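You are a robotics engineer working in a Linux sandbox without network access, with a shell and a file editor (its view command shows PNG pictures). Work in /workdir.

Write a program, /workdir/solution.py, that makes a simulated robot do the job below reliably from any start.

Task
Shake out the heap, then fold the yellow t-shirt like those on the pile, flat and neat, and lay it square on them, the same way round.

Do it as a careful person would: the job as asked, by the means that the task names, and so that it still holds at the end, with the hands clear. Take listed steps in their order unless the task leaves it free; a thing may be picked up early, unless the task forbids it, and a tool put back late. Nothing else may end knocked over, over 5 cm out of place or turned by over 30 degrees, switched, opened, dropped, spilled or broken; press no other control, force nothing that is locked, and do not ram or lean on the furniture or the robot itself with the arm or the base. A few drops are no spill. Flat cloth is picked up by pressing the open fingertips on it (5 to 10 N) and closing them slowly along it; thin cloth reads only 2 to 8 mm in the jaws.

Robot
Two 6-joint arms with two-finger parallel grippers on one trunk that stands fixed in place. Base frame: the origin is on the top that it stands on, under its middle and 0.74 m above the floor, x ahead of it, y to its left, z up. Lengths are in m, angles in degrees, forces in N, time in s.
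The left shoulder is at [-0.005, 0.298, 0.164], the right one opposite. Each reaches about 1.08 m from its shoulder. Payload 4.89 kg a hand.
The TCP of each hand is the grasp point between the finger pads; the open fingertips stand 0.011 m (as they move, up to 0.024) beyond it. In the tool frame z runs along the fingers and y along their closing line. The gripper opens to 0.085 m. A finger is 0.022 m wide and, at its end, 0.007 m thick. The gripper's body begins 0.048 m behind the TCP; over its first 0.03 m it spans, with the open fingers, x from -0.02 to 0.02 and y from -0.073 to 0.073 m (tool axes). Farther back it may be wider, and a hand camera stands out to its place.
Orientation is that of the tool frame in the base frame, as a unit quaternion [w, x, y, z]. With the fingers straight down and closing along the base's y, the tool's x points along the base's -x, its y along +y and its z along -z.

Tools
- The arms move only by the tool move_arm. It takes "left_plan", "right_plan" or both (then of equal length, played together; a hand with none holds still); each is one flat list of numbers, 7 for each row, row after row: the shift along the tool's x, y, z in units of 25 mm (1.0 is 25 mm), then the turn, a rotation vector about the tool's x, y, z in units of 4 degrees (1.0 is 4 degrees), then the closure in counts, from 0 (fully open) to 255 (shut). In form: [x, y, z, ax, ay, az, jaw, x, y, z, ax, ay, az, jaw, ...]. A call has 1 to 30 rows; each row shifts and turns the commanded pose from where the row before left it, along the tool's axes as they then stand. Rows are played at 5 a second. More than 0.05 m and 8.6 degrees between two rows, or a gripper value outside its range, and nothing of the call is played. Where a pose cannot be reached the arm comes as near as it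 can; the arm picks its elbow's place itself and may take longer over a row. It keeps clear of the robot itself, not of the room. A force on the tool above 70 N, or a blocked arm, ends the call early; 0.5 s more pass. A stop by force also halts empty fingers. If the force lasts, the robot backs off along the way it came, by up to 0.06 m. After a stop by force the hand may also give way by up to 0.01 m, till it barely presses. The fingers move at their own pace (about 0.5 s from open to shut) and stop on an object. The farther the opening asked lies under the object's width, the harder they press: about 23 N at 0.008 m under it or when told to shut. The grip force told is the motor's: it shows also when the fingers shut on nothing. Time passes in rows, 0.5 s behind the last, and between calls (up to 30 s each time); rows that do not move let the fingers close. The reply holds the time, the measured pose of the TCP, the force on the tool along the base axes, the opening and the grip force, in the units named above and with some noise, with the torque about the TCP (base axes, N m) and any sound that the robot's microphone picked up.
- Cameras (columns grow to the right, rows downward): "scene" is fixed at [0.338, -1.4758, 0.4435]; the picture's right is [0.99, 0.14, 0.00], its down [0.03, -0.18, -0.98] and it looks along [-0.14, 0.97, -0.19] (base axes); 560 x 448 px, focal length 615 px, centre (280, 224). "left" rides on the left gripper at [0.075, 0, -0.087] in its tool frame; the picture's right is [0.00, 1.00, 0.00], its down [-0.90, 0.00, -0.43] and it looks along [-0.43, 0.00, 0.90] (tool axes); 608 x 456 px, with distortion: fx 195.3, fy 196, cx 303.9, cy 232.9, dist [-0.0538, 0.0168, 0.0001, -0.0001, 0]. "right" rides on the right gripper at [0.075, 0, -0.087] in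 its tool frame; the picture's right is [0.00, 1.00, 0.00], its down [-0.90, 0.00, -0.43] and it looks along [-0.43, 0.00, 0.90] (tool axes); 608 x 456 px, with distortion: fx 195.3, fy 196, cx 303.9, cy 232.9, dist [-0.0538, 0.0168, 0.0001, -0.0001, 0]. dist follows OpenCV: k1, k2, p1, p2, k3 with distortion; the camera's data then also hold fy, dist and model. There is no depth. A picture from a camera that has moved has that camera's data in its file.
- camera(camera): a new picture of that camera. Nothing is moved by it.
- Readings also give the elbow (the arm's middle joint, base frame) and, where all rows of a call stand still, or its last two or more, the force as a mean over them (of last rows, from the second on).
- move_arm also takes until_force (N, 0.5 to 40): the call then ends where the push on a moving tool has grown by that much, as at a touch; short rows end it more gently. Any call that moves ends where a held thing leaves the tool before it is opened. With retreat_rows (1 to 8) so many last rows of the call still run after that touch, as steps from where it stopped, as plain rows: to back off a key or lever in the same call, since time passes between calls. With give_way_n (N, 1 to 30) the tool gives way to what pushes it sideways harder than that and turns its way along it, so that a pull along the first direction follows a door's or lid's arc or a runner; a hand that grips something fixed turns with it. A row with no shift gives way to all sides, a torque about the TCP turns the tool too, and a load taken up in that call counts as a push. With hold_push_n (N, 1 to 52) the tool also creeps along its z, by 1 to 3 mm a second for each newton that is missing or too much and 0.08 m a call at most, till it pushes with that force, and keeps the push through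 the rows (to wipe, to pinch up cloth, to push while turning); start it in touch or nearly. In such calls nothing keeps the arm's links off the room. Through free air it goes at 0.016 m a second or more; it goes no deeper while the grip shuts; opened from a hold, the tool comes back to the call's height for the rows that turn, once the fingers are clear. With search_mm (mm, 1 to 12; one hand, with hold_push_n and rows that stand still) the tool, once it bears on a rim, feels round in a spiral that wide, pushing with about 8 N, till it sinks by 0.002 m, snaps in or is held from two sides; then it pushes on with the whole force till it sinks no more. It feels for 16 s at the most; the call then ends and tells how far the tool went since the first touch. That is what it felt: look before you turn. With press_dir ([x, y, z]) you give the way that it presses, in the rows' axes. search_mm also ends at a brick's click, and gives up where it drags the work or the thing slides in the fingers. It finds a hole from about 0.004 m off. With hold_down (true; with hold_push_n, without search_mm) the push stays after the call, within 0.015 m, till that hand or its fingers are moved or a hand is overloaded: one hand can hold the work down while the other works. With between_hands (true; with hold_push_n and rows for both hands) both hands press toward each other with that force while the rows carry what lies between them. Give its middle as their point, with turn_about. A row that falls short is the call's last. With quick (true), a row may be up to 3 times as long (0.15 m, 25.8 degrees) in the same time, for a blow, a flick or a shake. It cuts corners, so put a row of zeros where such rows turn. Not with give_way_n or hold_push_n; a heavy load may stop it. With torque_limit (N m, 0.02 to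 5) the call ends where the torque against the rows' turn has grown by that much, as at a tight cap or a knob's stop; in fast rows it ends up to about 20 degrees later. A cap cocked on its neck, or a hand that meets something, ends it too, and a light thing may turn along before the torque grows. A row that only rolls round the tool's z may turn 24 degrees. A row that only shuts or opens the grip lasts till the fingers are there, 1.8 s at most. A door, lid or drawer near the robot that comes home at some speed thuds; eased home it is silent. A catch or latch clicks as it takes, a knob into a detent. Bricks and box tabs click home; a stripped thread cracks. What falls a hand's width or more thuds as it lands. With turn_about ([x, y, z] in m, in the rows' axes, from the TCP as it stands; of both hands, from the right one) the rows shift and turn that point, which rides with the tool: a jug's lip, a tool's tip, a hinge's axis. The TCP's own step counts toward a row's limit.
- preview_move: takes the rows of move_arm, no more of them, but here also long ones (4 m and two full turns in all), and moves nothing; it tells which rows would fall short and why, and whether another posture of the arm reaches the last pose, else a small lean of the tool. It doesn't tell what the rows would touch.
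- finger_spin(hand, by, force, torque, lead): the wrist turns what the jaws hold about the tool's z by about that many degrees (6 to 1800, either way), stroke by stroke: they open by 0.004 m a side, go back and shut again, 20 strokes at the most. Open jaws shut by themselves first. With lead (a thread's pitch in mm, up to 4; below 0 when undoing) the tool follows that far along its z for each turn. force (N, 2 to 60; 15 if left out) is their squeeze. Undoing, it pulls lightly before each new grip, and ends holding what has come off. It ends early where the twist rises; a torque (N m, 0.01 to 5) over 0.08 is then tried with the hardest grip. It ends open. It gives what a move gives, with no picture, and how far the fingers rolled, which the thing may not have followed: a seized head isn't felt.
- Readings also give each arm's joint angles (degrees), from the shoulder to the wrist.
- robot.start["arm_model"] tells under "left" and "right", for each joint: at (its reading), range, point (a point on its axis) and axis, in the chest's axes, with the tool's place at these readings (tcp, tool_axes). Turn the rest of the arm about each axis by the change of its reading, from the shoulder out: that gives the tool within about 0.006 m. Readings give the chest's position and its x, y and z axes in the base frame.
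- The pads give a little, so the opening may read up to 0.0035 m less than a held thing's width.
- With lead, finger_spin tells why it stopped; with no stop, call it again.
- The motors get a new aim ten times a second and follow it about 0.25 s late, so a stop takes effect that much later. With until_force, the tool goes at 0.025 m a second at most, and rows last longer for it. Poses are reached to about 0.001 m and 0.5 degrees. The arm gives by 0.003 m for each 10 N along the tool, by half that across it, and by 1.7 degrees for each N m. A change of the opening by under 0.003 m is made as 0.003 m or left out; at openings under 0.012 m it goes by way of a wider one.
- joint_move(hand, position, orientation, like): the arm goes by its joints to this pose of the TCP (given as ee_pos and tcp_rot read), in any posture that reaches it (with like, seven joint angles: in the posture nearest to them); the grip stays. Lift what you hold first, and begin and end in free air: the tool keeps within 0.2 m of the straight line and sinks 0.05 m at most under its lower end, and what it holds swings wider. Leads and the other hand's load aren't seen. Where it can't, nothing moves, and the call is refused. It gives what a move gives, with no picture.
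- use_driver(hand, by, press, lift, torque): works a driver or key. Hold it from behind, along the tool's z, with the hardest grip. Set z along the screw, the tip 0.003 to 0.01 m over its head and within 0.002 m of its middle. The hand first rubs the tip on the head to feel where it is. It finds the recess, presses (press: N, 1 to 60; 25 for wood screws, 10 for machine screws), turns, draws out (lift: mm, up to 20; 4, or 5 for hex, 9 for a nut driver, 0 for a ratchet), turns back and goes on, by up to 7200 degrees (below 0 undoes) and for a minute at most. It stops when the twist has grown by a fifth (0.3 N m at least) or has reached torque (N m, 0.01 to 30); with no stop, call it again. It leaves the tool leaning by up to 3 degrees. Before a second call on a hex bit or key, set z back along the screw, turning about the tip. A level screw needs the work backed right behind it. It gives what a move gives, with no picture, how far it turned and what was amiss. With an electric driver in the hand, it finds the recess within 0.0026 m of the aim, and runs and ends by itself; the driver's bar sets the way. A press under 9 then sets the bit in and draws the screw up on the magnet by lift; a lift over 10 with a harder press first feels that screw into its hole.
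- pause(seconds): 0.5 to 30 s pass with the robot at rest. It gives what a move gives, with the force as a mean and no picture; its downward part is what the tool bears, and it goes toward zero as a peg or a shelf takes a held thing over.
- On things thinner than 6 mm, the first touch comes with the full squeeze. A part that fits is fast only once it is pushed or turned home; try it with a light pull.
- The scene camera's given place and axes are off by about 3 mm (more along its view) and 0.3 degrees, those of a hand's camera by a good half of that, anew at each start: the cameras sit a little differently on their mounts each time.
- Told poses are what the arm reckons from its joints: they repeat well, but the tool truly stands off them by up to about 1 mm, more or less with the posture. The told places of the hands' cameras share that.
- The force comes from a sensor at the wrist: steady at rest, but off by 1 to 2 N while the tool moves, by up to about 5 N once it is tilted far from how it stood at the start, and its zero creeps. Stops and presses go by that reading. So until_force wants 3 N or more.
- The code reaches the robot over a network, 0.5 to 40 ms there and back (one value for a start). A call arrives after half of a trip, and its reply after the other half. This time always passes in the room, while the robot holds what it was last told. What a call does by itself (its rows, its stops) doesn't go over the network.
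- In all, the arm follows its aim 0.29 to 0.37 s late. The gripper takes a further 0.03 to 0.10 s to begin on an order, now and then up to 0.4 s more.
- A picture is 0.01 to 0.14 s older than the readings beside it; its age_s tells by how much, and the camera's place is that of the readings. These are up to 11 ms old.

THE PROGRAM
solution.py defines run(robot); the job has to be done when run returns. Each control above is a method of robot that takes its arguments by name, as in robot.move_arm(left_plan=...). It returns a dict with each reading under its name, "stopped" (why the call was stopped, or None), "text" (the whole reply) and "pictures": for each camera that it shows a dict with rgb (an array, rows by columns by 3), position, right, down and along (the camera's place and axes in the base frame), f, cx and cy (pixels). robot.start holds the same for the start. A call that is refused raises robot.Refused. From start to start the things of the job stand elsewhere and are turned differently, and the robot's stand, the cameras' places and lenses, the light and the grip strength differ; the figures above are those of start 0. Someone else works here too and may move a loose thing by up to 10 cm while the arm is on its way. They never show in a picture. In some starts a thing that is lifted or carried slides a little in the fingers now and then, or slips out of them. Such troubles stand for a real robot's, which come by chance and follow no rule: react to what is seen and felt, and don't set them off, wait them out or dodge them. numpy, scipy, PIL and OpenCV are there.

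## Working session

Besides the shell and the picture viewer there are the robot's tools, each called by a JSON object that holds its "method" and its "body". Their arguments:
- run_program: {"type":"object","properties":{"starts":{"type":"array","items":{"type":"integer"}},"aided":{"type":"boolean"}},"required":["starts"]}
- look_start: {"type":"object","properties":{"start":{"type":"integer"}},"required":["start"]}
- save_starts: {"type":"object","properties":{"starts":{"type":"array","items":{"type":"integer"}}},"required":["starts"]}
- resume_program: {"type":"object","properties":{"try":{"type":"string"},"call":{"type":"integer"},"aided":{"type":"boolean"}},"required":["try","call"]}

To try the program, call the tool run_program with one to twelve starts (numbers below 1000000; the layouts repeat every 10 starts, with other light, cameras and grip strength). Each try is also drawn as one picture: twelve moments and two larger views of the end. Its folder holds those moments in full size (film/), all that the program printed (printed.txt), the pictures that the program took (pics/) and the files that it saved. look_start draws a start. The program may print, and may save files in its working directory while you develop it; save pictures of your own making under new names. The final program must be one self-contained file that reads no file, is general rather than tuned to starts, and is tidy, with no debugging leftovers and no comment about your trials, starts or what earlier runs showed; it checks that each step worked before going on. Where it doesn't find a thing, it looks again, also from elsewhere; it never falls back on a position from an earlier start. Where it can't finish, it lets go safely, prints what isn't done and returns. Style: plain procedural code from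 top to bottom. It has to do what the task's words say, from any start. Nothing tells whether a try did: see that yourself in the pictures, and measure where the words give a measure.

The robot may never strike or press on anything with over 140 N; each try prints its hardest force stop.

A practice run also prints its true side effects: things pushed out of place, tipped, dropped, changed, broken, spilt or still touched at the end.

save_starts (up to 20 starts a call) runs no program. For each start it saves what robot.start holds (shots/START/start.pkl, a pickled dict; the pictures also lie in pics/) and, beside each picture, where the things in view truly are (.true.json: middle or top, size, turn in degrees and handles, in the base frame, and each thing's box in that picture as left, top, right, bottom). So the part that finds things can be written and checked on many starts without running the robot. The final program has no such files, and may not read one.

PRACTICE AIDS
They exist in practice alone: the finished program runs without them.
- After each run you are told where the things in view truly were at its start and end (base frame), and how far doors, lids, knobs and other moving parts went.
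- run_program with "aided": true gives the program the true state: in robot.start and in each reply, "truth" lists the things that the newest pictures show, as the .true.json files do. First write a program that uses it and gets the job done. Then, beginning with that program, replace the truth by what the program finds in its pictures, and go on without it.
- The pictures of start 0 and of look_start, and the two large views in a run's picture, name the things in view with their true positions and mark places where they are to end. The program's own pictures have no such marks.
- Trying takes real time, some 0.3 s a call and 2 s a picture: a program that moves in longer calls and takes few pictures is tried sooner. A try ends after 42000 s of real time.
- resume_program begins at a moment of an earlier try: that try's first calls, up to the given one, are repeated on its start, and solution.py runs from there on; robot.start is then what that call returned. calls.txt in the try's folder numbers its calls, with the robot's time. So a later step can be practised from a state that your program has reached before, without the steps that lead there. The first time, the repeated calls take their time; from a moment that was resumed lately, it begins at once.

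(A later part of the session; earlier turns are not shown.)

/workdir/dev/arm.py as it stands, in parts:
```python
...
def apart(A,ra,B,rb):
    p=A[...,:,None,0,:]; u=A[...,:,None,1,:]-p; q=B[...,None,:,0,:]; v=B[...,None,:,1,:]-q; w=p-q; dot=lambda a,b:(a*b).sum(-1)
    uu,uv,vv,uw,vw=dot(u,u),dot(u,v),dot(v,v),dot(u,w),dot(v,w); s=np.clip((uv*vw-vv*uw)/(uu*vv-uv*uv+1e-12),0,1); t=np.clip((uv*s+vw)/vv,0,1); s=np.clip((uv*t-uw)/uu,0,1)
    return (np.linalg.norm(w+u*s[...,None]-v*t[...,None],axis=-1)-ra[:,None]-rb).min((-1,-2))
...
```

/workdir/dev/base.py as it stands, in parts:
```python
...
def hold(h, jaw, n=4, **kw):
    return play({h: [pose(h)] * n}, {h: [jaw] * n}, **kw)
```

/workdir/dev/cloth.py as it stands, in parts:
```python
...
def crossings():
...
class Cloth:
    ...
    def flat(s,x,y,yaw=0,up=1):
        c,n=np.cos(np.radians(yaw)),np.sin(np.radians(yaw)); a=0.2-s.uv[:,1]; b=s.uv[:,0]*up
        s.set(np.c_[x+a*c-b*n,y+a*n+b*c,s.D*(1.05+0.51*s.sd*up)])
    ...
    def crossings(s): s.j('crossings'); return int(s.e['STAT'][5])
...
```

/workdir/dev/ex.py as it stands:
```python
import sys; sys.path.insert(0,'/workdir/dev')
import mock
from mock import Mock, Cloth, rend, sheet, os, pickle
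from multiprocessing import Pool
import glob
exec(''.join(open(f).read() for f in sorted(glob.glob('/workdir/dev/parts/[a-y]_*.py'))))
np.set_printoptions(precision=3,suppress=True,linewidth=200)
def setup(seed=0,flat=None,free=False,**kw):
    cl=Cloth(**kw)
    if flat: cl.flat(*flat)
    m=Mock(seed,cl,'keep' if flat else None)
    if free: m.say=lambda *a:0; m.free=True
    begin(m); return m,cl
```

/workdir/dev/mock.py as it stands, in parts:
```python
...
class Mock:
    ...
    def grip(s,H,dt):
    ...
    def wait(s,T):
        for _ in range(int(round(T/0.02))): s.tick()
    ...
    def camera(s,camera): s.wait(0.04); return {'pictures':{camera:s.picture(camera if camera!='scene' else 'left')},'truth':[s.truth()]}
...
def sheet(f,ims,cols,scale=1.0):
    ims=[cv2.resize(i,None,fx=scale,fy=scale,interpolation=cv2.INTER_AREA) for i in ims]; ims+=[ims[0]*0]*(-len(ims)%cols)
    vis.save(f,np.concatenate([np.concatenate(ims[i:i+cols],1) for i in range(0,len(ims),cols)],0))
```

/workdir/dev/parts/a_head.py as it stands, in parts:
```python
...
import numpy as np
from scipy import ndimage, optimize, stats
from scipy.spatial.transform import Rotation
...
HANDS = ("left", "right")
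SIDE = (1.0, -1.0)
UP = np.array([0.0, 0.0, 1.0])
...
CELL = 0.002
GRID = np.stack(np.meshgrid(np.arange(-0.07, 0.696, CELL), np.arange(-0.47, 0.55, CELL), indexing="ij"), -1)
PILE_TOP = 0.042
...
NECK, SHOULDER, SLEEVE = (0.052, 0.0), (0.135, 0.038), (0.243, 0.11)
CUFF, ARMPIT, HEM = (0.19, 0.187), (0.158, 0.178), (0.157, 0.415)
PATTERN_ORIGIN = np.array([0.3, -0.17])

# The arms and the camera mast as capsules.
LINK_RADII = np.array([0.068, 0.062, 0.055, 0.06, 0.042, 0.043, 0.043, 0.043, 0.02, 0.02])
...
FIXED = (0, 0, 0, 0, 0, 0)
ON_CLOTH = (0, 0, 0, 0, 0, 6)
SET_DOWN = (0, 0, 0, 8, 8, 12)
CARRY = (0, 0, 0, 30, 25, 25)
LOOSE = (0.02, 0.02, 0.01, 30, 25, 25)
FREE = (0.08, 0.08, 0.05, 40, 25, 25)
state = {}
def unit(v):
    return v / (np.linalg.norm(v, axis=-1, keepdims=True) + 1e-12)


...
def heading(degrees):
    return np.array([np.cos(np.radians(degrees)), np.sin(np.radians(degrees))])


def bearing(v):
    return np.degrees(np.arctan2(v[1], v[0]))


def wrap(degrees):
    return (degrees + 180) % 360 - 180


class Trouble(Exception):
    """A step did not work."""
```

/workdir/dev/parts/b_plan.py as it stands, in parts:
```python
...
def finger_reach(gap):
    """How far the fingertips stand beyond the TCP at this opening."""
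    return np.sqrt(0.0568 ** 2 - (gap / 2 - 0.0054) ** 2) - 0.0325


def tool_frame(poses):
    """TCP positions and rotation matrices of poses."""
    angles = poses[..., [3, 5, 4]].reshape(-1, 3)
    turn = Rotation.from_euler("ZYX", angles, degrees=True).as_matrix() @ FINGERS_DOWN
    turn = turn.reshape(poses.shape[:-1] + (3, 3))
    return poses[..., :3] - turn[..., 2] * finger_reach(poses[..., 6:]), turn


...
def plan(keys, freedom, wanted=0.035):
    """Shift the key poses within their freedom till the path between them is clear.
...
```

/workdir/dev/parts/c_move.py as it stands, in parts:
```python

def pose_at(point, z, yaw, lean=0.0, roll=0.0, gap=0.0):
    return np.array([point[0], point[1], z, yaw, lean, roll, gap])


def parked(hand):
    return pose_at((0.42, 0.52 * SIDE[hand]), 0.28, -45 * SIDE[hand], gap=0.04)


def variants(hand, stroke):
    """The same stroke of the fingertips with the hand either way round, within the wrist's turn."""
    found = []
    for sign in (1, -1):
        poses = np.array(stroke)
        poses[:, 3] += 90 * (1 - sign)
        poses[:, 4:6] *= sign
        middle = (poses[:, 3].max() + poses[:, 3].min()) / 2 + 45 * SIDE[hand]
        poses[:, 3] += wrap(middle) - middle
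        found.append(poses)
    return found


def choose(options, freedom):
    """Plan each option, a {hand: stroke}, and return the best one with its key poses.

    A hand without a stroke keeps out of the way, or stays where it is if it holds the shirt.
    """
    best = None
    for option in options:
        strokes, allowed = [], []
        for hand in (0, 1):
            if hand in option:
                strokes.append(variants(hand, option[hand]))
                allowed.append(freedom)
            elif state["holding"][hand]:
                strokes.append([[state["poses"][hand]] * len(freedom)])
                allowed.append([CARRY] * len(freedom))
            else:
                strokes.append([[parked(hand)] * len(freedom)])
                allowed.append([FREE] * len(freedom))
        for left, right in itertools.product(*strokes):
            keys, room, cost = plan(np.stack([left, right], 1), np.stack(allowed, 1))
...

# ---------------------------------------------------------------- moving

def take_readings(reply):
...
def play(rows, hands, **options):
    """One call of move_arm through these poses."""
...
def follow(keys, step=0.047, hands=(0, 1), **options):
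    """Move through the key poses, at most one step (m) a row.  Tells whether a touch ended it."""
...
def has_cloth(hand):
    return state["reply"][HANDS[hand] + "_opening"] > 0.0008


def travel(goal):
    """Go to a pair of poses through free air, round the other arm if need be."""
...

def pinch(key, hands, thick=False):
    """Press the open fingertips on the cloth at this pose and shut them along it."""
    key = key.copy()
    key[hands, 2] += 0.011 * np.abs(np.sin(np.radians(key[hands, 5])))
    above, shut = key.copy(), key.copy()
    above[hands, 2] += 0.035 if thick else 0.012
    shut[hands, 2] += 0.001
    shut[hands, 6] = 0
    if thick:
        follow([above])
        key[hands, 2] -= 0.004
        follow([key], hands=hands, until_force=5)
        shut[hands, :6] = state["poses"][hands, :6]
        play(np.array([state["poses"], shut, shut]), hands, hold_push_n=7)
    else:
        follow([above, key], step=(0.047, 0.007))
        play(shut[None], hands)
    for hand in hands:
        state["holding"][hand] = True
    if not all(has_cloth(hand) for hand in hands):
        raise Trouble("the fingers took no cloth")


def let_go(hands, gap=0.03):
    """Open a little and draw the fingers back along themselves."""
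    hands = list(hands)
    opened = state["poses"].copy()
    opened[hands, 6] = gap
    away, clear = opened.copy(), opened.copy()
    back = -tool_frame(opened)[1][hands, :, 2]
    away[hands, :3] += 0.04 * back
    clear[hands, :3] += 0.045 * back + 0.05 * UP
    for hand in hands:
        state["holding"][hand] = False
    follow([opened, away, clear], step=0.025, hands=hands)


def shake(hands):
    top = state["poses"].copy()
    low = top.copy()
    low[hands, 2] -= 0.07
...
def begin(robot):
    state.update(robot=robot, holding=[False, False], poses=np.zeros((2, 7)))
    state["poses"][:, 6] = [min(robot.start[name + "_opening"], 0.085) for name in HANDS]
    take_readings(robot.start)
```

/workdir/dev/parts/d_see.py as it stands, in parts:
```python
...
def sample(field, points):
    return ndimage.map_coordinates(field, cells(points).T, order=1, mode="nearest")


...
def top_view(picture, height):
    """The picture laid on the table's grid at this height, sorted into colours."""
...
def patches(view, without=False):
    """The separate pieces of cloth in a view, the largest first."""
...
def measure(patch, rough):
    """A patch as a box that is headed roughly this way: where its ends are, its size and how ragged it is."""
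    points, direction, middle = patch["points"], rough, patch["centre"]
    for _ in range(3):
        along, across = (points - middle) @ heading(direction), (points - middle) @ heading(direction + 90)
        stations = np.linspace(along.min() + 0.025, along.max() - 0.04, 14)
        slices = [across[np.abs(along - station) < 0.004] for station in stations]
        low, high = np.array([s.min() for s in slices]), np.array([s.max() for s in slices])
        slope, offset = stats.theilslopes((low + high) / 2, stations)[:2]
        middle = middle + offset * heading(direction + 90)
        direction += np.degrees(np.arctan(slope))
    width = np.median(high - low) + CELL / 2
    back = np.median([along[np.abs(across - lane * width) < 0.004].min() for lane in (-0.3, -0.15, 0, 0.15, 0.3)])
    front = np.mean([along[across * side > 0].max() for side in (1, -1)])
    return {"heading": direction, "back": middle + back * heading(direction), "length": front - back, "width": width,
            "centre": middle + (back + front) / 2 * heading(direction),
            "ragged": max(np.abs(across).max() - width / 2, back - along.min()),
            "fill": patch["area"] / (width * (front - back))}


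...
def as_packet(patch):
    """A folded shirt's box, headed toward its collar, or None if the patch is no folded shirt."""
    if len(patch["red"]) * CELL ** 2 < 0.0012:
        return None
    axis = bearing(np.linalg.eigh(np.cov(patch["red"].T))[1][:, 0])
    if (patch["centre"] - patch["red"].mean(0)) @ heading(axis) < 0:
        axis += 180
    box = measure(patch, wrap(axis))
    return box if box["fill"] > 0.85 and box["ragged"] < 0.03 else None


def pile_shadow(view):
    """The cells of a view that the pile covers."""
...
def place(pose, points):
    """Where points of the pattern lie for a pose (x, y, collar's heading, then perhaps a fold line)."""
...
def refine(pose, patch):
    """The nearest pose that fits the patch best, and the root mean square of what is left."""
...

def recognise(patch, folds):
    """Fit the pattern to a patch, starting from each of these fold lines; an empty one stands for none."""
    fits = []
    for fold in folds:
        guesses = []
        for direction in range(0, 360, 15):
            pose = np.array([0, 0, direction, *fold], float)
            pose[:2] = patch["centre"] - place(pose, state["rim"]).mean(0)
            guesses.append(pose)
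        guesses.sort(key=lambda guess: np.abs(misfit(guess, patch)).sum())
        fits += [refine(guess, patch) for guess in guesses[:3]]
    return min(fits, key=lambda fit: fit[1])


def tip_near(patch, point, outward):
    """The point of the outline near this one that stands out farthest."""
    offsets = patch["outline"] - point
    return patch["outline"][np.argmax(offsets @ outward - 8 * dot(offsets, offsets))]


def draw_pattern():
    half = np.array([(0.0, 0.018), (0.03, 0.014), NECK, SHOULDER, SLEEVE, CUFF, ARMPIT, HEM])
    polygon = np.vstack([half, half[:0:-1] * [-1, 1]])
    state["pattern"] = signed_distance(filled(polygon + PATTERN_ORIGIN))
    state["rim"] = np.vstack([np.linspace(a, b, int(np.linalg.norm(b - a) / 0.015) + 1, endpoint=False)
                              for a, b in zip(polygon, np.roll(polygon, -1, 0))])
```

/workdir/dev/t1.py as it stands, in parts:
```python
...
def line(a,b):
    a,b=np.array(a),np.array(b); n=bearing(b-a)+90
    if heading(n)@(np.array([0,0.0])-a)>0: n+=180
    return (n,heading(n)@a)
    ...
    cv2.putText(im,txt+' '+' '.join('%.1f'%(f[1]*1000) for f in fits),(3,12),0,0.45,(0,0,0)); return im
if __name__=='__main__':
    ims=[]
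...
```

View /tmp/a.png

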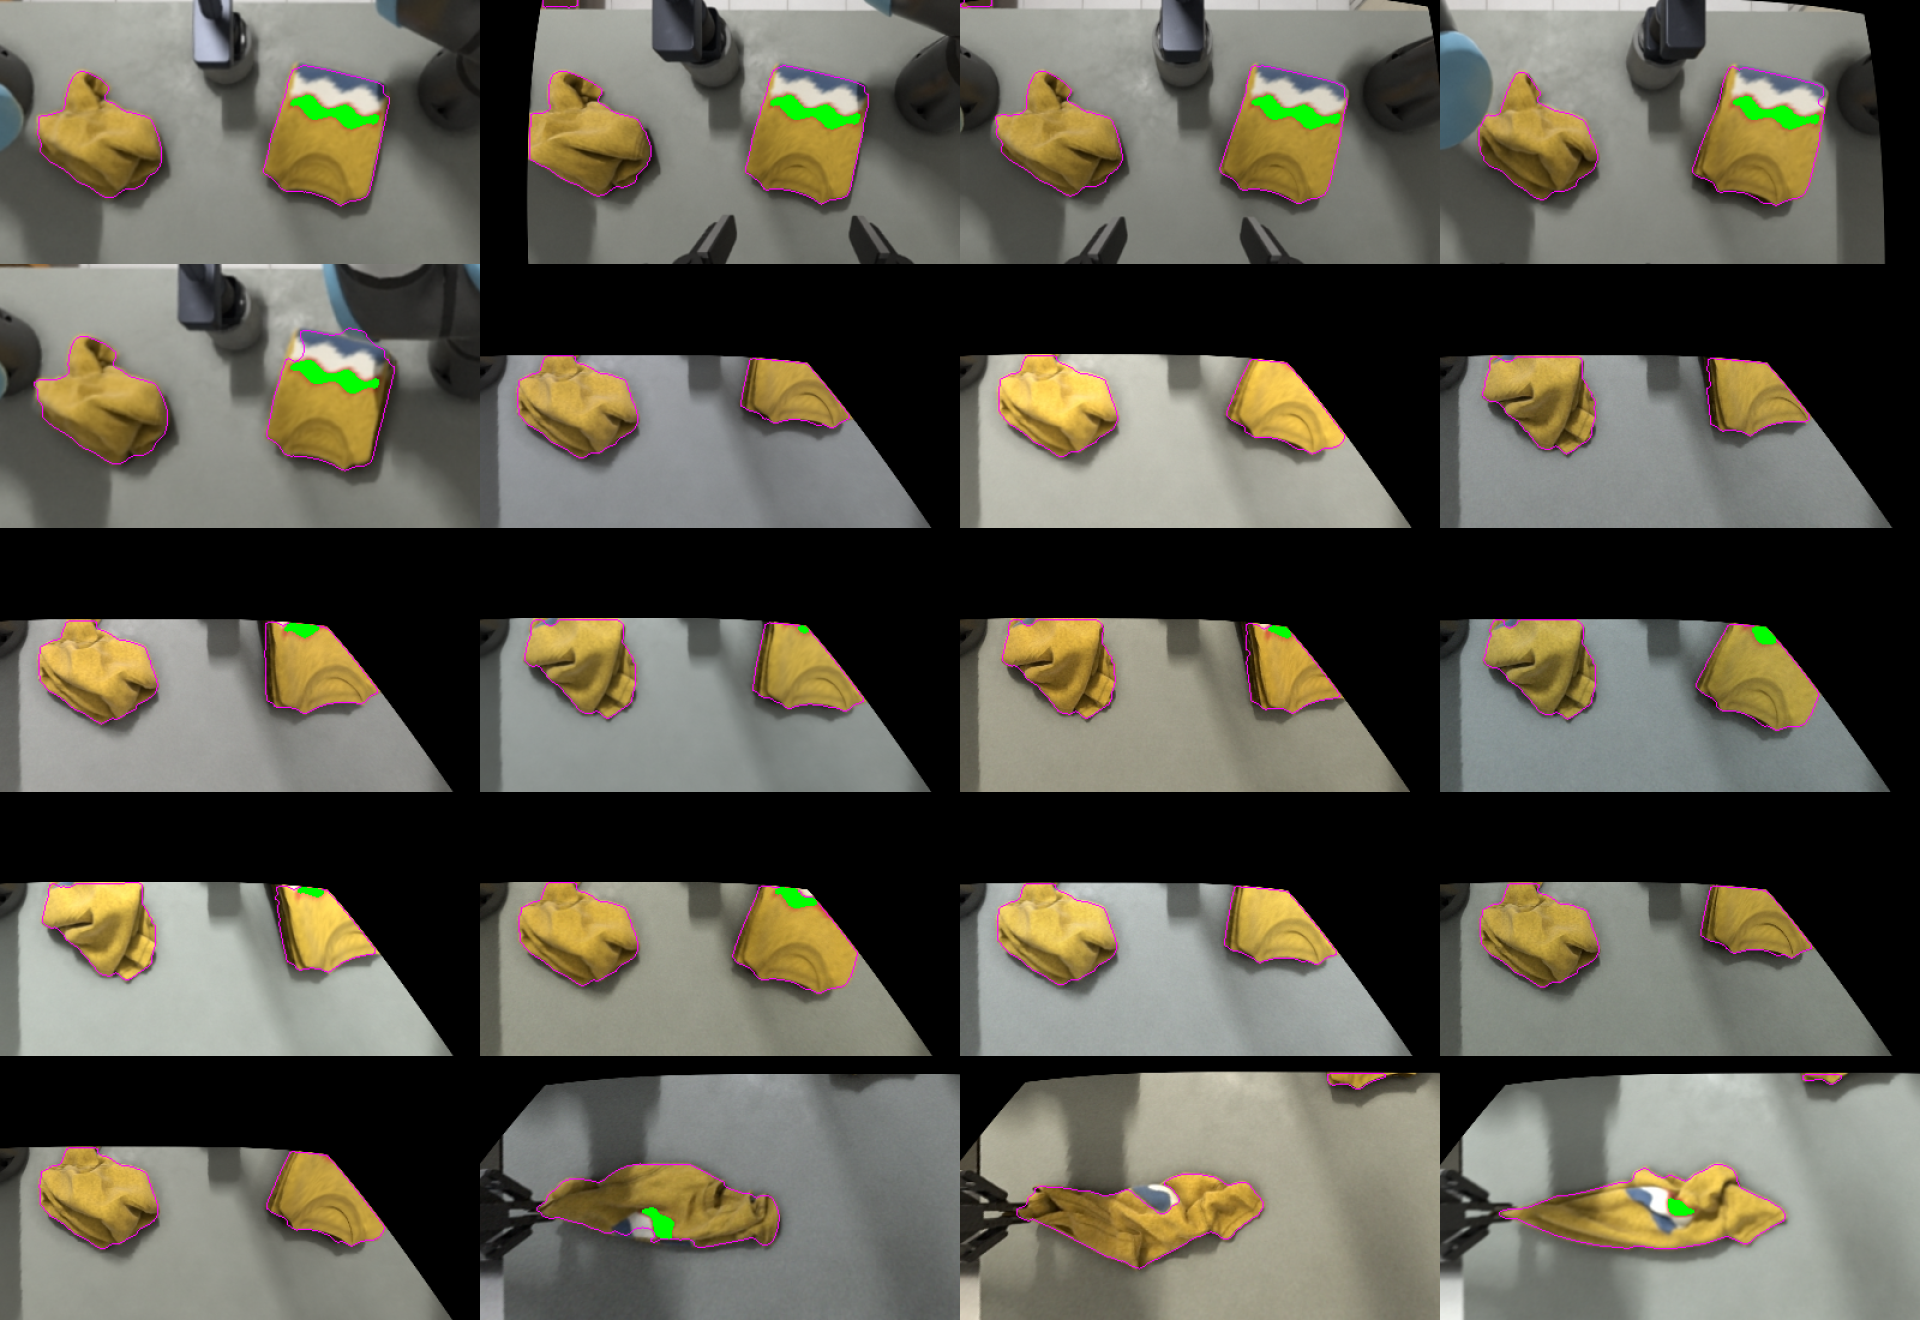

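```bash
cd /workdir/dev; python3 - <<'E'
p='/workdir/dev/parts/b_plan.py'; s=open(p).read()
p2='/workdir/dev/parts/c_move.py'; c=open(p2).read()
a=c.index('def pose_at'); b=c.index('# ---------------------------------------------------------------- moving')
c=c[b:]
new='''

def pose_at(point, z, yaw, lean=0.0, roll=0.0, gap=0.0):
    return np.array([point[0], point[1], z, yaw, lean, roll, gap])


def parked(hand, visited=None):
    """A pose out of the way, and farther off if the other hand visits places near this arm's foot."""
    if visited is not None and np.linalg.norm(visited[:, :2] - [0.06, 0.42 * SIDE[hand]], axis=1).min() < 0.4:
        return pose_at((0.17, 0.84 * SIDE[hand]), 0.35, 30 * SIDE[hand], gap=0.04)
    return pose_at((0.42, 0.54 * SIDE[hand]), 0.28, -25 * SIDE[hand], gap=0.04)


def variants(hand, stroke):
    """The same stroke of the fingertips with the hand either way round, within the wrist's turn."""
    found = []
    for sign in (1, -1):
        poses = np.array(stroke)
        poses[:, 3] += 90 * (1 - sign)
        poses[:, 4:6] *= sign
        if state["holding"][hand]:
            poses[:, 3] += 360 * round((state["poses"][hand, 3] - poses[0, 3]) / 360)
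            if abs(poses[0, 3] - state["poses"][hand, 3]) <= 90:
                poses[0] = state["poses"][hand]
                return [poses]
        else:
            middle = (poses[:, 3].max() + poses[:, 3].min()) / 2 + 45 * SIDE[hand]
            poses[:, 3] += wrap(middle) - middle
            found.append(poses)
    return found


def choose(options, freedom, either_way=True):
    """Plan the options, each a {hand: stroke}, till one is good; return it with its key poses.

    A hand without a stroke keeps out of the way, or stays where it is if it holds the shirt.
    """
    best = None
    for option in options:
        strokes, allowed = [], []
        for hand in (0, 1):
            if hand in option:
                strokes.append(variants(hand, option[hand]) if either_way else [option[hand]])
                allowed.append([FIXED if state["holding"][hand] else freedom[0]] + freedom[1:])
            elif state["holding"][hand]:
                strokes.append([[state["poses"][hand]] * len(freedom)])
                allowed.append([FIXED] * len(freedom))
            else:
                strokes.append([[parked(hand, np.array(option[1 - hand]))] * len(freedom)])
                allowed.append([FREE] * len(freedom))
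        for left, right in itertools.product(*strokes):
            keys, room, cost = plan(np.stack([left, right], 1), np.stack(allowed, 1))
            if best is None or cost < best[0]:
                best = cost, room, option, keys
        if best[0] < 8:
            break
    if best is None or best[1] < 0.008:
        raise Trouble("the hands cannot get there")
    return best[2], best[3]
'''
open(p,'w').write(s.rstrip()+'\n'+new)
a=c.index('def pinch'); 
c='\n\n'+c[:a]+'''def pinch(key, hands, thick=False):
    """Press the open fingertips on the cloth at this pose and shut them along it."""
    key = key.copy()
    key[hands, 2] += 0.011 * np.abs(np.sin(np.radians(key[hands, 5])))
    above, shut = key.copy(), key.copy()
    above[hands, 2] += 0.035 if thick else 0.012
    shut[hands, 2] += 0.001
    shut[hands, 6] = 0
    if thick:
        follow([above])
        key[hands, 2] -= 0.004
        follow([key], hands=hands, until_force=5)
        shut[hands, :6] = state["poses"][hands, :6]
        shut[hands, 2] -= finger_reach(0.0) - finger_reach(key[hands, 6])
        play(np.array([state["poses"], shut, shut]), hands, hold_push_n=7)
    else:
        follow([above, key], step=(0.047, 0.007))
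        play(shut[None], hands)
    for hand in hands:
        state["holding"][hand] = True
    if not all(has_cloth(hand) for hand in hands):
        raise Trouble("the fingers took no cloth")


def let_go(hands, onward=None):
    """Open a little and draw the fingers away, first a short way onward to stroke the edge flat."""
    opened = state["poses"].copy()
    opened[hands, 6] = 0.022
    back = -tool_frame(opened)[1][hands, :, 2]
    away = opened.copy()
    away[hands, :3] += 0.03 * back if onward is None else np.append(STROKE * heading(onward), 0.002)
    clear = away.copy()
    clear[hands, :3] += 0.02 * back + 0.05 * UP
    for hand in hands:
        state["holding"][hand] = False
    follow([opened, away, clear], step=(0.02, 0.015, 0.04), hands=hands)


def shake(hands):
    top = state["poses"].copy()
    low = top.copy()
    top[hands, 2] += 0.035
    low[hands, 2] -= 0.035
    follow([top, low, top, low, state["poses"].copy()], step=0.1, hands=hands, quick=True)


def spacing(poses):
    return np.linalg.norm(poses[..., 0, :3] - poses[..., 1, :3], axis=-1)


def spaced(keys, width):
    """These key poses with the fingertips of the two hands this far apart."""
    keys = np.array(keys)
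    middle = keys[:, :, :3].mean(1, keepdims=True)
    keys[:, :, :3] = middle + unit(keys[:, :, :3] - middle) * width / 2
    return keys
'''
open(p2,'w').write(c)
p='/workdir/dev/parts/a_head.py'; s=open(p).read()
s=s.replace("# The arms and the camera mast","""# Where the shirt is spread for folding (x, y, the collar's heading), and how its edges are pinched.
SPREAD_POSE = np.array([0.356, 0.083, 105.0])
GAP, BITE, STROKE = 0.04, 0.025, 0.025

# The arms and the camera mast""")
open(p,'w').write(s)
E
cat > parts/e_steps.py <<'E'


# ---------------------------------------------------------------- looking for things

def photo(hand):
    return state["robot"].camera(camera=HANDS[hand])["pictures"][HANDS[hand]]


def look(spot, height=0.41):
    """Bring a free hand's camera over a spot of the table and take a picture."""
    hand = 1 if state["holding"][0] else 0
    x = np.clip(spot[0] - 0.02, 0.22, 0.42)
    roll = max(0.0, 4 + np.degrees(np.arctan2(x - spot[0], height + 0.1)))
    pose = pose_at((x + 0.075 - 0.002 * roll, np.clip(spot[1], -0.25, 0.3)), height, 0, 0, roll, 0.085)
    travel(choose([{hand: [pose]}], [VIEW], either_way=False)[1][0])
    return photo(hand)


def find_pile():
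    """Look for the pile, where it was last seen and then elsewhere; returns the picture that shows it."""
    spots = [state["pile"]["centre"]] if "pile" in state else []
    for spot in spots + [(0.13, 0.15), (0.13, -0.15), (0.42, 0.2), (0.42, -0.2)]:
        for _ in range(2):
            picture = look(spot, 0.33)
            boxes = [box for box in map(as_packet, patches(top_view(picture, PILE_TOP - 0.004))) if box]
            if not boxes:
                break
            box = min(boxes, key=lambda box: np.linalg.norm(box["centre"] - spot))
            if np.linalg.norm(box["centre"] - spot) < 0.08:
                state["pile"] = box
                return picture
            spot = box["centre"]
    raise Trouble("the pile is not to be seen")


def shirt_in(picture, height=0.004):
    view = top_view(picture, height)
    return next(iter(patches(view, pile_shadow(view))), None)


def find_shirt(spot, height=0.004):
    """Look at the shirt from right above it, beginning at this spot."""
    others = [(0.42, -0.15), (0.15, -0.2), (0.42, 0.3), (0.15, 0.2)]
    for _ in range(6):
        shirt = shirt_in(look(spot), height)
        if shirt and shirt["whole"] and np.linalg.norm(shirt["centre"] - spot) < 0.14:
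            return shirt
        if shirt:
            spot = shirt["centre"]
        elif others:
            spot = others.pop(0)
    raise Trouble("the shirt is not to be seen")


def still_there(shirt, hand):
    """Whether the cloth under a hovering hand lies as it did in the last look."""
    view = top_view(photo(hand), 0.006)
    near = view["seen"] & ~view["dark"] & (np.linalg.norm(GRID - state["poses"][hand, :2], axis=-1) < 0.06)
    inside, outside = near & (shirt["distance"] < -0.008), near & (shirt["distance"] > 0.03)
    return (inside & ~view["cloth"]).sum() + (outside & view["cloth"]).sum() < 0.25 * near.sum() + 1


def take(shirt, options, freedom, thick=False):
    """Pinch the shirt where the best option begins; returns its hands and the key poses that follow."""
    option, keys = choose(options, freedom)
    hands = [hand for hand in sorted(option) if not state["holding"][hand]]
    hover = keys[0].copy()
    hover[hands, 2] += 0.13 if thick else 0.08
    travel(hover)
    if not still_there(shirt, hands[0]):
        raise Trouble("the shirt is no longer where it was seen")
    pinch(keys[0], hands, thick)
    keys[1:, sorted(option), 6] = 0
    return sorted(option), keys[1:]


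# ---------------------------------------------------------------- shaking out

def end_grip(shirt, end):
    """A point just inside an end of the shirt, and the heading from the end to it."""
    inward = unit(shirt["points"][np.linalg.norm(shirt["points"] - end, axis=1) < 0.06].mean(0) - end)
    return end + 0.02 * inward, bearing(inward)


def far_ends(shirt, origin):
    """Ends of the shirt that lie apart from each other, those farthest from the origin first."""
    outline, ends = shirt["outline"], []
    for point in outline[np.argsort(-np.linalg.norm(outline - origin, axis=1))]:
        if all(np.linalg.norm(point - end) > 0.06 for end in ends):
            ends.append(point)
    return ends[:8]


def draw_out(shirt, choices, thick=False):
    """Lift the shirt by one end, shake it and lay it out at full length.  The hand keeps its hold."""
    options = []
    for hand, end in choices:
        point, inward = end_grip(shirt, end)
        turn, side = inward + wrap(2 * (-70 * SIDE[hand] - inward)) / 2, SIDE[hand]
        options.append({hand: [pose_at(point, 0, turn, gap=0.06), pose_at(point, 0.15, turn),
                               pose_at((0.45, -0.15 * side), 0.58, -90 * side, 0, -45),
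                               pose_at((0.45, 0.1 * side), 0.3, -90 * side, 0, -20),
                               pose_at((0.45, 0.4 * side), 0.025, -90 * side, 0, -10)]})
    hands, keys = take(shirt, options, [(0, 0, 0, 15, 0, 6), LOOSE, LOOSE, LOOSE, SET_DOWN], thick)
    follow(keys[:2])
    shake(hands)
    follow(keys[2:])
    return hands[0]


def lay_down(keys, onward):
    """Lift the shirt with both hands, draw it taut, shake it and lay it down along the keys."""
    width, held = spacing(keys[2]), spacing(state["poses"])
    follow(spaced(keys[:3], min(held, width)))
    if held < width - 0.012 and follow(keys[2:3], until_force=3):
        width = spacing(state["poses"]) - 0.012
        follow(spaced(keys[2:3], width))
    shake([0, 1])
    follow(spaced(keys[3:], width), step=0.04)
    let_go([0, 1], onward)


def spread_between_ends(shirt, end):
    """With one end held, take the other and lay the shirt down doubled along that line."""
    point, inward = end_grip(shirt, end)
    option = {}
    for hand, side in enumerate(SIDE):
        start = state["poses"][hand]
        if not state["holding"][hand]:
            start = pose_at(point, 0, inward + wrap(2 * (-90 * side - inward)) / 2, gap=0.06)
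        turn = -90 * side - 10
        path = [((0.42, 0.0), 0.32, -15), ((0.29, -0.04), 0.43, -20), ((0.25, -0.04), 0.33, -20),
                ((0.42, -0.08), 0.17, -15), ((0.57, -0.11), 0.02, -10)]
        option[hand] = [start, pose_at(start, 0.12, start[3])] + [
            pose_at(middle + 0.265 * side * heading(80), z, turn, 0, roll) for middle, z, roll in path]
    lay_down(take(shirt, [option], [(0, 0, 0, 15, 0, 6)] + [CARRY] * 5 + [SET_DOWN])[1], None)


def shake_out(shirt, choices):
    """Hang the shirt by an end, then by its lowest end, and so on, till it is held across its longest span."""
    for lift in range(4):
        holder = draw_out(shirt, choices, thick=lift == 0 and shirt["area"] < 0.06)
        held = state["poses"][holder, :2].copy()
        shirt = find_shirt((0.45, 0.15 * SIDE[holder]))
        ends = far_ends(shirt, held)
        if np.linalg.norm(ends[0] - held) > LONG_SPAN or lift == 3:
            return spread_between_ends(shirt, ends[0])
        let_go([holder])
        choices = [(1 - holder, end) for end in ends[:2]]


def side_grips(shirt, pose, side):
    """Pinch points and outward headings at the sleeve's tip and the hem's corner of one side."""
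    grips = []
    for corner, shift in ((SLEEVE, 0.003), (HEM, -0.017)):
        tip, inner, lower = place(pose, (np.array(corner) + [(0, 0), (-0.02, 0), (0, 0.02)]) * [side, 1])
        outward, down = unit(tip - inner), unit(lower - tip)
        tip = tip_near(shirt, tip, unit(outward + (corner == HEM) * down))
        grips.append((tip + (GAP / 2 - BITE) * outward + shift * down, bearing(outward)))
    return grips


def lay_sideways(shirt, pose, side):
    """Hang the shirt by the sleeve and hem of one side and lay it down flat where it is to be folded."""
    grips = side_grips(shirt, pose, side)
    onward = SPREAD_POSE[2] - 90
    ends = np.array([(SLEEVE[0] - BITE, SLEEVE[1] + 0.003), (HEM[0] - BITE, HEM[1] - 0.017)])
    paths = ([(-0.36, 0.38), (-0.48, 0.53), (-0.48, 0.47), (-0.35, 0.37), (-0.21, 0.25), (-0.07, 0.1), (0, LAY_HEIGHT)],
             [(-0.25, 0.31), (-0.31, 0.445), (-0.31, 0.385), (-0.25, 0.29), (-0.155, 0.19), (-0.05, 0.075), (0, LAY_HEIGHT)])
    option = {}
    for hand, (point, outward) in enumerate(grips):
        turn = onward + wrap(2 * (outward - onward)) / 2 - 90
        option[hand] = [pose_at(point, 0, turn, gap=GAP), pose_at(point - 0.03 * heading(outward), 0.1, turn)]
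        for (behind, z), lean in zip(paths[hand], (0, 0, 0, 0, -10, -12, -10)):
            option[hand].append(pose_at(place(SPREAD_POSE, ends[hand] + [behind, 0]), z, onward - 90, lean))
    lay_down(take(shirt, [option], [ON_CLOTH] + [CARRY] * 7 + [SET_DOWN])[1], onward)
E
grep -n "LOOSE\|FREE =" parts/a_head.py
```

```text
45:LOOSE = (0.02, 0.02, 0.01, 30, 25, 25)
46:FREE = (0.08, 0.08, 0.05, 40, 25, 25)
```

```bash
cd /workdir/dev; python3 - <<'E'
p='/workdir/dev/parts/e_steps.py'; s=open(p).read()
a=s.index('def side_grips')
s=s[:a]+'''def side_grips(shirt, pose, side):
    """Where the inner finger goes at the sleeve's tip and the hem's corner of a side, with the ways out and up."""
    grips = []
    for corner, slant, rise in ((SLEEVE, 0, -0.003), (HEM, -1, 0.017)):
        tip, inner, lower = place(pose, (np.array(corner) + [(0, 0), (-0.002, 0), (0, 0.002)]) * [side, 1])
        outward, upward = unit(tip - inner), unit(tip - lower)
        tip = tip_near(shirt, tip, unit(outward + slant * upward))
        grips.append((tip - BITE * outward + rise * upward, outward, upward))
    return grips


def lay_sideways(shirt, pose, side):
    """Hang the shirt by the sleeve and hem of one side and lay it down flat where it is to be folded."""
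    goal = SPREAD_POSE
    ends = np.array([(SLEEVE[0] - BITE, SLEEVE[1] + 0.003), (HEM[0] - BITE, HEM[1] - 0.017)])
    paths = ([(0.36, 0.38), (0.48, 0.53), (0.48, 0.47), (0.35, 0.37), (0.21, 0.25), (0.07, 0.1), (0, LAY_HEIGHT)],
             [(0.25, 0.31), (0.31, 0.445), (0.31, 0.385), (0.25, 0.29), (0.155, 0.19), (0.05, 0.075), (0, LAY_HEIGHT)])
    option = {}
    for hand, (inner, outward, upward) in enumerate(side_grips(shirt, pose, side)):
        turn = goal[2] - 180 + wrap(bearing(upward) - goal[2])
        option[hand] = [pose_at(inner + GAP / 2 * outward, 0, turn, gap=GAP), pose_at(inner - 0.02 * outward, 0.1, turn)]
        for (behind, z), lean in zip(paths[hand], (0, 0, 0, 0, -10, -12, -10)):
            option[hand].append(pose_at(place(goal, ends[hand] - [behind, 0]), z, goal[2] - 180, lean))
    lay_down(take(shirt, [option], [ON_CLOTH] + [CARRY] * 7 + [SET_DOWN])[1], goal[2] - 90)


def lies_free(pose, corner):
    """Whether no other part of a doubled shirt lies over or under this corner of the pattern."""
    point = np.array(corner) - [np.sign(corner[0]) * BITE, 0]
    beyond = point @ heading(pose[3]) - pose[4]
    other = point - 2 * beyond * heading(pose[3])
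    return abs(beyond) < 0.035 or sample(state["pattern"], other[None] + PATTERN_ORIGIN)[0] > 0.01


def next_spreading_step(shirt):
    """Do what brings the shirt nearer to lying flat on its front; returns its pose once it does."""
    pose, error = recognise(shirt, [()])
    face_up = len(shirt["red"]) * CELL ** 2 > 0.0008
    placed = np.linalg.norm(pose[:2] - SPREAD_POSE[:2]) < 0.06 and abs(wrap(pose[2] - SPREAD_POSE[2])) < 12
    if placed and not face_up and is_flat(shirt, pose, error):
        return pose
    if error < 0.02:
        sides, tips = [-1 if face_up else 1], [np.array(SLEEVE)]
    else:
        pose, error = recognise(shirt, FOLD_LINES)
        tips = [np.array(corner) * [side, 1] for corner in (SLEEVE, HEM) for side in (1, -1)]
        free = [error < 0.0115 and lies_free(pose, tip) for tip in tips]
        sides = [side for i, side in enumerate((1, -1)) if free[i] and free[i + 2]]
        tips = [tip for tip, is_free in zip(tips, free) if is_free]
    for side in sides:
        try:
            return lay_sideways(shirt, pose, side)
        except OutOfReach:
            pass
    ends = [tip_near(shirt, tip, unit(tip - shirt["centre"])) for tip in (place(pose, tip) for tip in tips)]
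    shake_out(shirt, [(hand, end) for end in ends + far_ends(shirt, shirt["centre"]) for hand in (0, 1)])


def is_flat(shirt, pose, error):
    return error < 0.008


# ---------------------------------------------------------------- folding

def fold_over(shirt, starts, ends, rise, lean, height, orders):
    """Pinch the shirt at two points and carry them over in an arc to two others."""
    way = unit((ends - starts).sum(0))
    phases = np.linspace(0, 1, 6)
    strokes = []
    for start, end in zip(starts, ends):
        start = start - GAP / 2 * way
        strokes.append([pose_at(start + (end - start) * (1 - np.cos(np.pi * t)) / 2,
                                rise * np.linalg.norm(end - start) / 2 * np.sin(np.pi * t) + height * t,
                                bearing(way) - 90, -lean * np.clip(1.7 * t - 0.7, 0, 1), gap=GAP) for t in phases])
    options = [dict(zip(order, strokes)) for order in orders]
    follow(take(shirt, options, [ON_CLOTH] + [CARRY] * 4 + [SET_DOWN])[1], step=0.03)
    let_go([0, 1], bearing(way))


def fold_side(shirt, pose, side):
    """Fold a sleeve and its side over the back; returns the shirt and its pose afterwards."""
    starts = np.array([grip[0] for grip in side_grips(shirt, pose, side)])
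    outward = side * heading(pose[2] - 90)
    beyond = (starts - pose[:2]) @ outward - state["pile"]["width"] / 2
    fold_over(shirt, starts, starts - (2 * beyond[:, None] - SIDE_ALLOWANCE) * outward, 0.8, 40, 0.014, [(0, 1)])
    return find_shirt(shirt["centre"], 0.006)


def fold_in_half(shirt, strip):
    """Fold the collar down to the hem, so that the front comes up."""
    upward, across = heading(strip["heading"]), heading(strip["heading"] + 90)
    lanes = strip["back"] + np.outer([1, -1], across) * (strip["width"] / 2 - 0.02)
    depth = BITE + 0.011
    landing = strip["length"] - 2 * state["pile"]["length"] - HALF_ALLOWANCE + depth
    fold_over(shirt, lanes + (strip["length"] - depth) * upward, lanes + landing * upward, 0.7, 50, 0.022, [(0, 1), (1, 0)])
    return find_shirt(strip["back"] + 0.1 * upward, 0.012)


def fold(shirt, pose):
    """Fold the flat shirt like those on the pile, checking each fold."""
    pile = state["pile"]
    shirt = fold_side(shirt, pose, -1)
    pose, error = refine(np.append(pose, [180, pile["width"] / 2]), shirt)
    check(error < 0.012 and abs(pose[4] - pile["width"] / 2) < 0.03, "the first side did not fold over cleanly")
    shirt = fold_side(shirt, pose[:3], 1)
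    strip = measure(shirt, pose[2])
    check(abs(strip["width"] - pile["width"]) < 0.02 and strip["ragged"] < 0.018, "the second side did not fold over cleanly")
    return fold_in_half(shirt, strip)


def neat_packet(shirt):
    """The shirt's box if it lies folded to the size of the pile, else None."""
    packet = as_packet(shirt)
    if packet and packet["ragged"] < 0.018 and all(abs(packet[k] - state["pile"][k]) < 0.025 for k in ("width", "length")):
        return packet


# ---------------------------------------------------------------- stacking

def draw_onto_pile(shirt, packet):
    """Pinch the folded edge and draw the shirt like a trailer round to the pile's front and up onto it."""
    pile = state["pile"]
    first, last = -heading(packet["heading"]), -heading(pile["heading"])
    start = packet["back"] - TRAIL * first
    end = pile["back"] - (pile["length"] + 0.03 + TRAIL) * last
    reach = np.linalg.norm(end - start)
    curve = interpolate.CubicHermiteSpline([0, 1], [start, end], [0.7 * reach * first, 1.3 * reach * last])
    phases = np.linspace(0, 1, 10)
    turns = np.degrees(np.unwrap([np.radians(bearing(way)) for way in curve(phases, 1)])) + 90
    points = curve(phases) + (TRAIL - PACKET_BITE) * unit(curve(phases, 1))
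    stroke = [pose_at(points[0], 0, turns[0], gap=PACKET_GAP)]
    for point, turn, z, lean in zip(points[1:], turns[1:], [0.025] * 7 + [0.04, 0.09], [20] + [35] * 8):
        stroke.append(pose_at(point, z, turn, lean))
    for short, z in ((pile["length"] - 0.03, 0.125), (0.09, 0.105), (0.03, 0.075), (0, PILE_TOP + 0.014)):
        stroke.append(pose_at(pile["back"] - (short + PACKET_LEAD) * last, z, turns[-1], 35))
    freedom = [ON_CLOTH] + [(0, 0, 0, 8, 20, 15)] * 12 + [SET_DOWN]
    hands, keys = take(shirt, [{1: stroke}], freedom, thick=True)
    follow(keys, step=0.035)
    let_go(hands)


def check(good, otherwise):
    if not good:
        raise Trouble(otherwise)
'''
open(p,'w').write(s)
p='/workdir/dev/parts/a_head.py'; s=open(p).read()
s=s.replace("GAP, BITE, STROKE = 0.04, 0.025, 0.025\n","""GAP, BITE, STROKE, LAY_HEIGHT = 0.04, 0.025, 0.025, 0.008
LONG_SPAN = 0.47
SIDE_ALLOWANCE, HALF_ALLOWANCE = 0.006, 0.004
TRAIL, PACKET_GAP, PACKET_BITE, PACKET_LEAD = 0.15, 0.06, 0.01, 0.025
""")
s=s.replace("PATTERN_ORIGIN =","FOLD_LINES = [(53, 0.2), (127, 0.2), (0, 0), (180, 0), (27, 0.046), (153, 0.046)]\nPATTERN_ORIGIN =")
s=s.replace("FREE = (","VIEW = (0.02, 0.02, 0.02, 10, 5, 5)\nFREE = (")
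s=s.replace("import ndimage,","import interpolate, ndimage,")
s=s.rstrip()+'''


class OutOfReach(Trouble):
    """The hands cannot get to where a step needs them."""
'''
open(p,'w').write(s)
p='/workdir/dev/parts/b_plan.py'; s=open(p).read()
s=s.replace('raise Trouble("the hands cannot get there")','raise OutOfReach("the hands cannot get there")')
open(p,'w').write(s)
p='/workdir/dev/parts/d_see.py'; s=open(p).read()
s=s.replace('''    return box if box["fill"] > 0.85 and box["ragged"] < 0.03 else None''','''    squarish = 0.9 < box["length"] / box["width"] < 1.7
    return box if patch["whole"] and squarish and box["fill"] > 0.85 and box["ragged"] < 0.03 else None''')
s=s.replace('''        low, high = np.array([s.min() for s in slices]), np.array([s.max() for s in slices])''','''        low, high = np.array([s.min(initial=1) for s in slices]), np.array([s.max(initial=-1) for s in slices])''')
s=s.replace('''along[np.abs(across - lane * width) < 0.004].min() for''','''along[np.abs(across - lane * width) < 0.004].min(initial=0) for''').replace("along[across * side > 0].max()","along[across * side > 0].max(initial=0)")
open(p,'w').write(s)
E
cat > parts/f_run.py <<'E'


def run(robot):
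    begin(robot)
    draw_pattern()
    picture = find_pile()
    shirt = shirt_in(picture, 0.02)
    spot = shirt["centre"] if shirt else (0.15, -0.2)
    for _ in range(12):
        try:
            shirt = find_shirt(spot)
            spot = (0.41, -0.11)
            packet = neat_packet(shirt)
            if not packet:
                pose = next_spreading_step(shirt)
                if pose is None:
                    continue
                shirt = fold(shirt, pose)
                packet = neat_packet(shirt)
                check(packet, "the folded shirt is not neat")
            find_pile()
            draw_onto_pile(shirt, packet)
            find_pile()
            return
        except Trouble as trouble:
            print("again:", trouble)
            held = [hand for hand in (0, 1) if state["holding"][hand]]
            if held:
                let_go(held)
E
cat > full.py <<'E'
"""full.py seed... : whole runs in the offline sim, one picture row each"""
from ex import *
import functools, io, contextlib, traceback
G=globals()
def traced(name,after=None):
    f=G[name]
    def g(*a,**k):
        t=time.time()
        try: r=f(*a,**k)
        except Trouble as e: print('  %.1f %s TROUBLE %s'%(state['robot'].t,name,e)) if name!='choose' else 0; raise
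        if after: after(r,a,time.time()-t)
        return r
    G[name]=g
def shot(name):
    def after(r,a,dt):
        m=state['robot']; m.wait(0.3); im=m.shot(rend.top(0.33,-0.02,1250)); cv2.putText(im,'%s %.0f x%d'%(name,m.t,m.cl.crossings()),(5,30),0,0.9,(0,0,0),2); IMS.append(im); print('  %.1f (awake %.1f) %s'%(m.t,m.awake,name)); STATES.append((name,m.cl.X.copy()))
    return after
IMS=[]; STATES=[]
for n in('draw_out','spread_between_ends','lay_sideways','fold_over','draw_onto_pile'): traced(n,shot(n))
traced('recognise',lambda r,a,dt:print('     fit',r[0],'%.1f mm'%(r[1]*1000),'red',len(a[0]['red'])))
traced('measure',lambda r,a,dt:print('     box',{k:np.round(v,3).tolist() for k,v in r.items()}))
traced('plan',lambda r,a,dt:PL.append((round(r[1],3),round(r[2]))))
PL=[]
def chosen(r,a,dt):
    if len(a[1])>1: print('     plan',PL,'%.1fs'%dt)
    PL.clear()
traced('choose',chosen); traced('travel',lambda r,a,dt:PL.clear())
def params(seed):
    rs=np.random.RandomState(seed+99); return dict(h=0.016,dt=0.001,B=rs.choice([1.5e-6,3e-6,5e-6]))
def one(seed):
    IMS.clear(); STATES.clear(); state.clear(); out=io.StringIO(); t=time.time()
    with contextlib.redirect_stdout(out):
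        kw=params(seed); m=Mock(seed,Cloth(**kw)); print('SEED',seed,kw,np.round(m.pile,3))
        try: run(m)
        except Exception: traceback.print_exc(file=out)
        print('  end t=%.0f awake %.0f cpu %.0f'%(m.t,m.awake,time.time()-t))
    pickle.dump((list(IMS),list(STATES),m.pile,kw),open('/tmp/full_%d.pkl'%seed,'wb')); print(out.getvalue(),flush=True); return list(IMS)
if __name__=='__main__':
    R=Pool(2).map(one,[int(a) for a in sys.argv[1:]],1); n=6
    sheet('/tmp/a.png',sum([r+[r[0]*0]*(-len(r)%n) for r in R if r],[]),n,0.5)
E
timeout 560 python3 full.py 0 1
```

```text
SEED 0 {'h': 0.016, 'dt': 0.001, 'B': np.float64(3e-06)} [0.126 0.199 4.316]
Traceback (most recent call last):
  File "/workdir/dev/full.py", line 34, in one
    try: run(m)
         ~~~^^^
  File "<string>", line 873, in run
NameError: name 'begin' is not defined
  end t=0 awake 0 cpu 11

SEED 1 {'h': 0.016, 'dt': 0.001, 'B': np.float64(1.5e-06)} [  0.117   0.199 -20.995]
Traceback (most recent call last):
  File "/workdir/dev/full.py", line 34, in one
    try: run(m)
         ~~~^^^
  File "<string>", line 873, in run
NameError: name 'begin' is not defined
  end t=0 awake 0 cpu 13
Traceback (most recent call last):
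  File "/workdir/dev/full.py", line 40, in <module>
    sheet('/tmp/a.png',sum([r+[r[0]*0]*(-len(r)%n) for r in R if r],[]),n,0.5)
    ~~~~~^^^^^^^^^^^^^^^^^^^^^^^^^^^^^^^^^^^^^^^^^^^^^^^^^^^^^^^^^^^^^^^^^^^^^
  File "/workdir/dev/mock.py", line 198, in sheet
    ims=[cv2.resize(i,None,fx=scale,fy=scale,interpolation=cv2.INTER_AREA) for i in ims]; ims+=[ims[0]*0]*(-len(ims)%cols)
                                                                                                ~~~^^^
IndexError: list index out of range
```

```bash
cd /workdir/dev; cat >> parts/c_move.py <<'E'


def begin(robot):
    state.update(robot=robot, holding=[False, False], poses=np.zeros((2, 7)))
    state["poses"][:, 6] = [min(robot.start[name + "_opening"], 0.085) for name in HANDS]
    take_readings(robot.start)
E
timeout 570 python3 full.py 0 1
```

```text
SEED 1 {'h': 0.016, 'dt': 0.001, 'B': np.float64(1.5e-06)} [  0.117   0.199 -20.995]
      !! t=137.9 reach left (np.float64(0.212), array([  28.,   54.,    2.,   11.,   53., -109.]), array([ 0.46, -0.11,  0.57]))
      !! t=138.2 wall left fore
      !! t=138.7 table left upper
      !! t=161.1 reach left (np.float64(0.005), array([ -22.,  -40.,  148.,  135.,   94., -175.]), array([0.38, 0.42, 0.19]))
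again: there is no clear way for the arms
again: there is no clear way for the arms
again: there is no clear way for the arms
again: there is no clear way for the arms
again: there is no clear way for the arms
again: there is no clear way for the arms
again: there is no clear way for the arms
again: there is no clear way for the arms
again: there is no clear way for the arms
again: there is no clear way for the arms
again: there is no clear way for the arms
  end t=202 awake 192 cpu 231

SEED 0 {'h': 0.016, 'dt': 0.001, 'B': np.float64(3e-06)} [0.126 0.199 4.316]
  end t=391 awake 281 cpu 350

<string>:189: RuntimeWarning: divide by zero encountered in scalar divide
Traceback (most recent call last):
  File "/workdir/dev/full.py", line 40, in <module>
    sheet('/tmp/a.png',sum([r+[r[0]*0]*(-len(r)%n) for r in R if r],[]),n,0.5)
    ~~~~~^^^^^^^^^^^^^^^^^^^^^^^^^^^^^^^^^^^^^^^^^^^^^^^^^^^^^^^^^^^^^^^^^^^^^
  File "/workdir/dev/mock.py", line 198, in sheet
    ims=[cv2.resize(i,None,fx=scale,fy=scale,interpolation=cv2.INTER_AREA) for i in ims]; ims+=[ims[0]*0]*(-len(ims)%cols)
                                                                                                ~~~^^^
IndexError: list index out of range
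```

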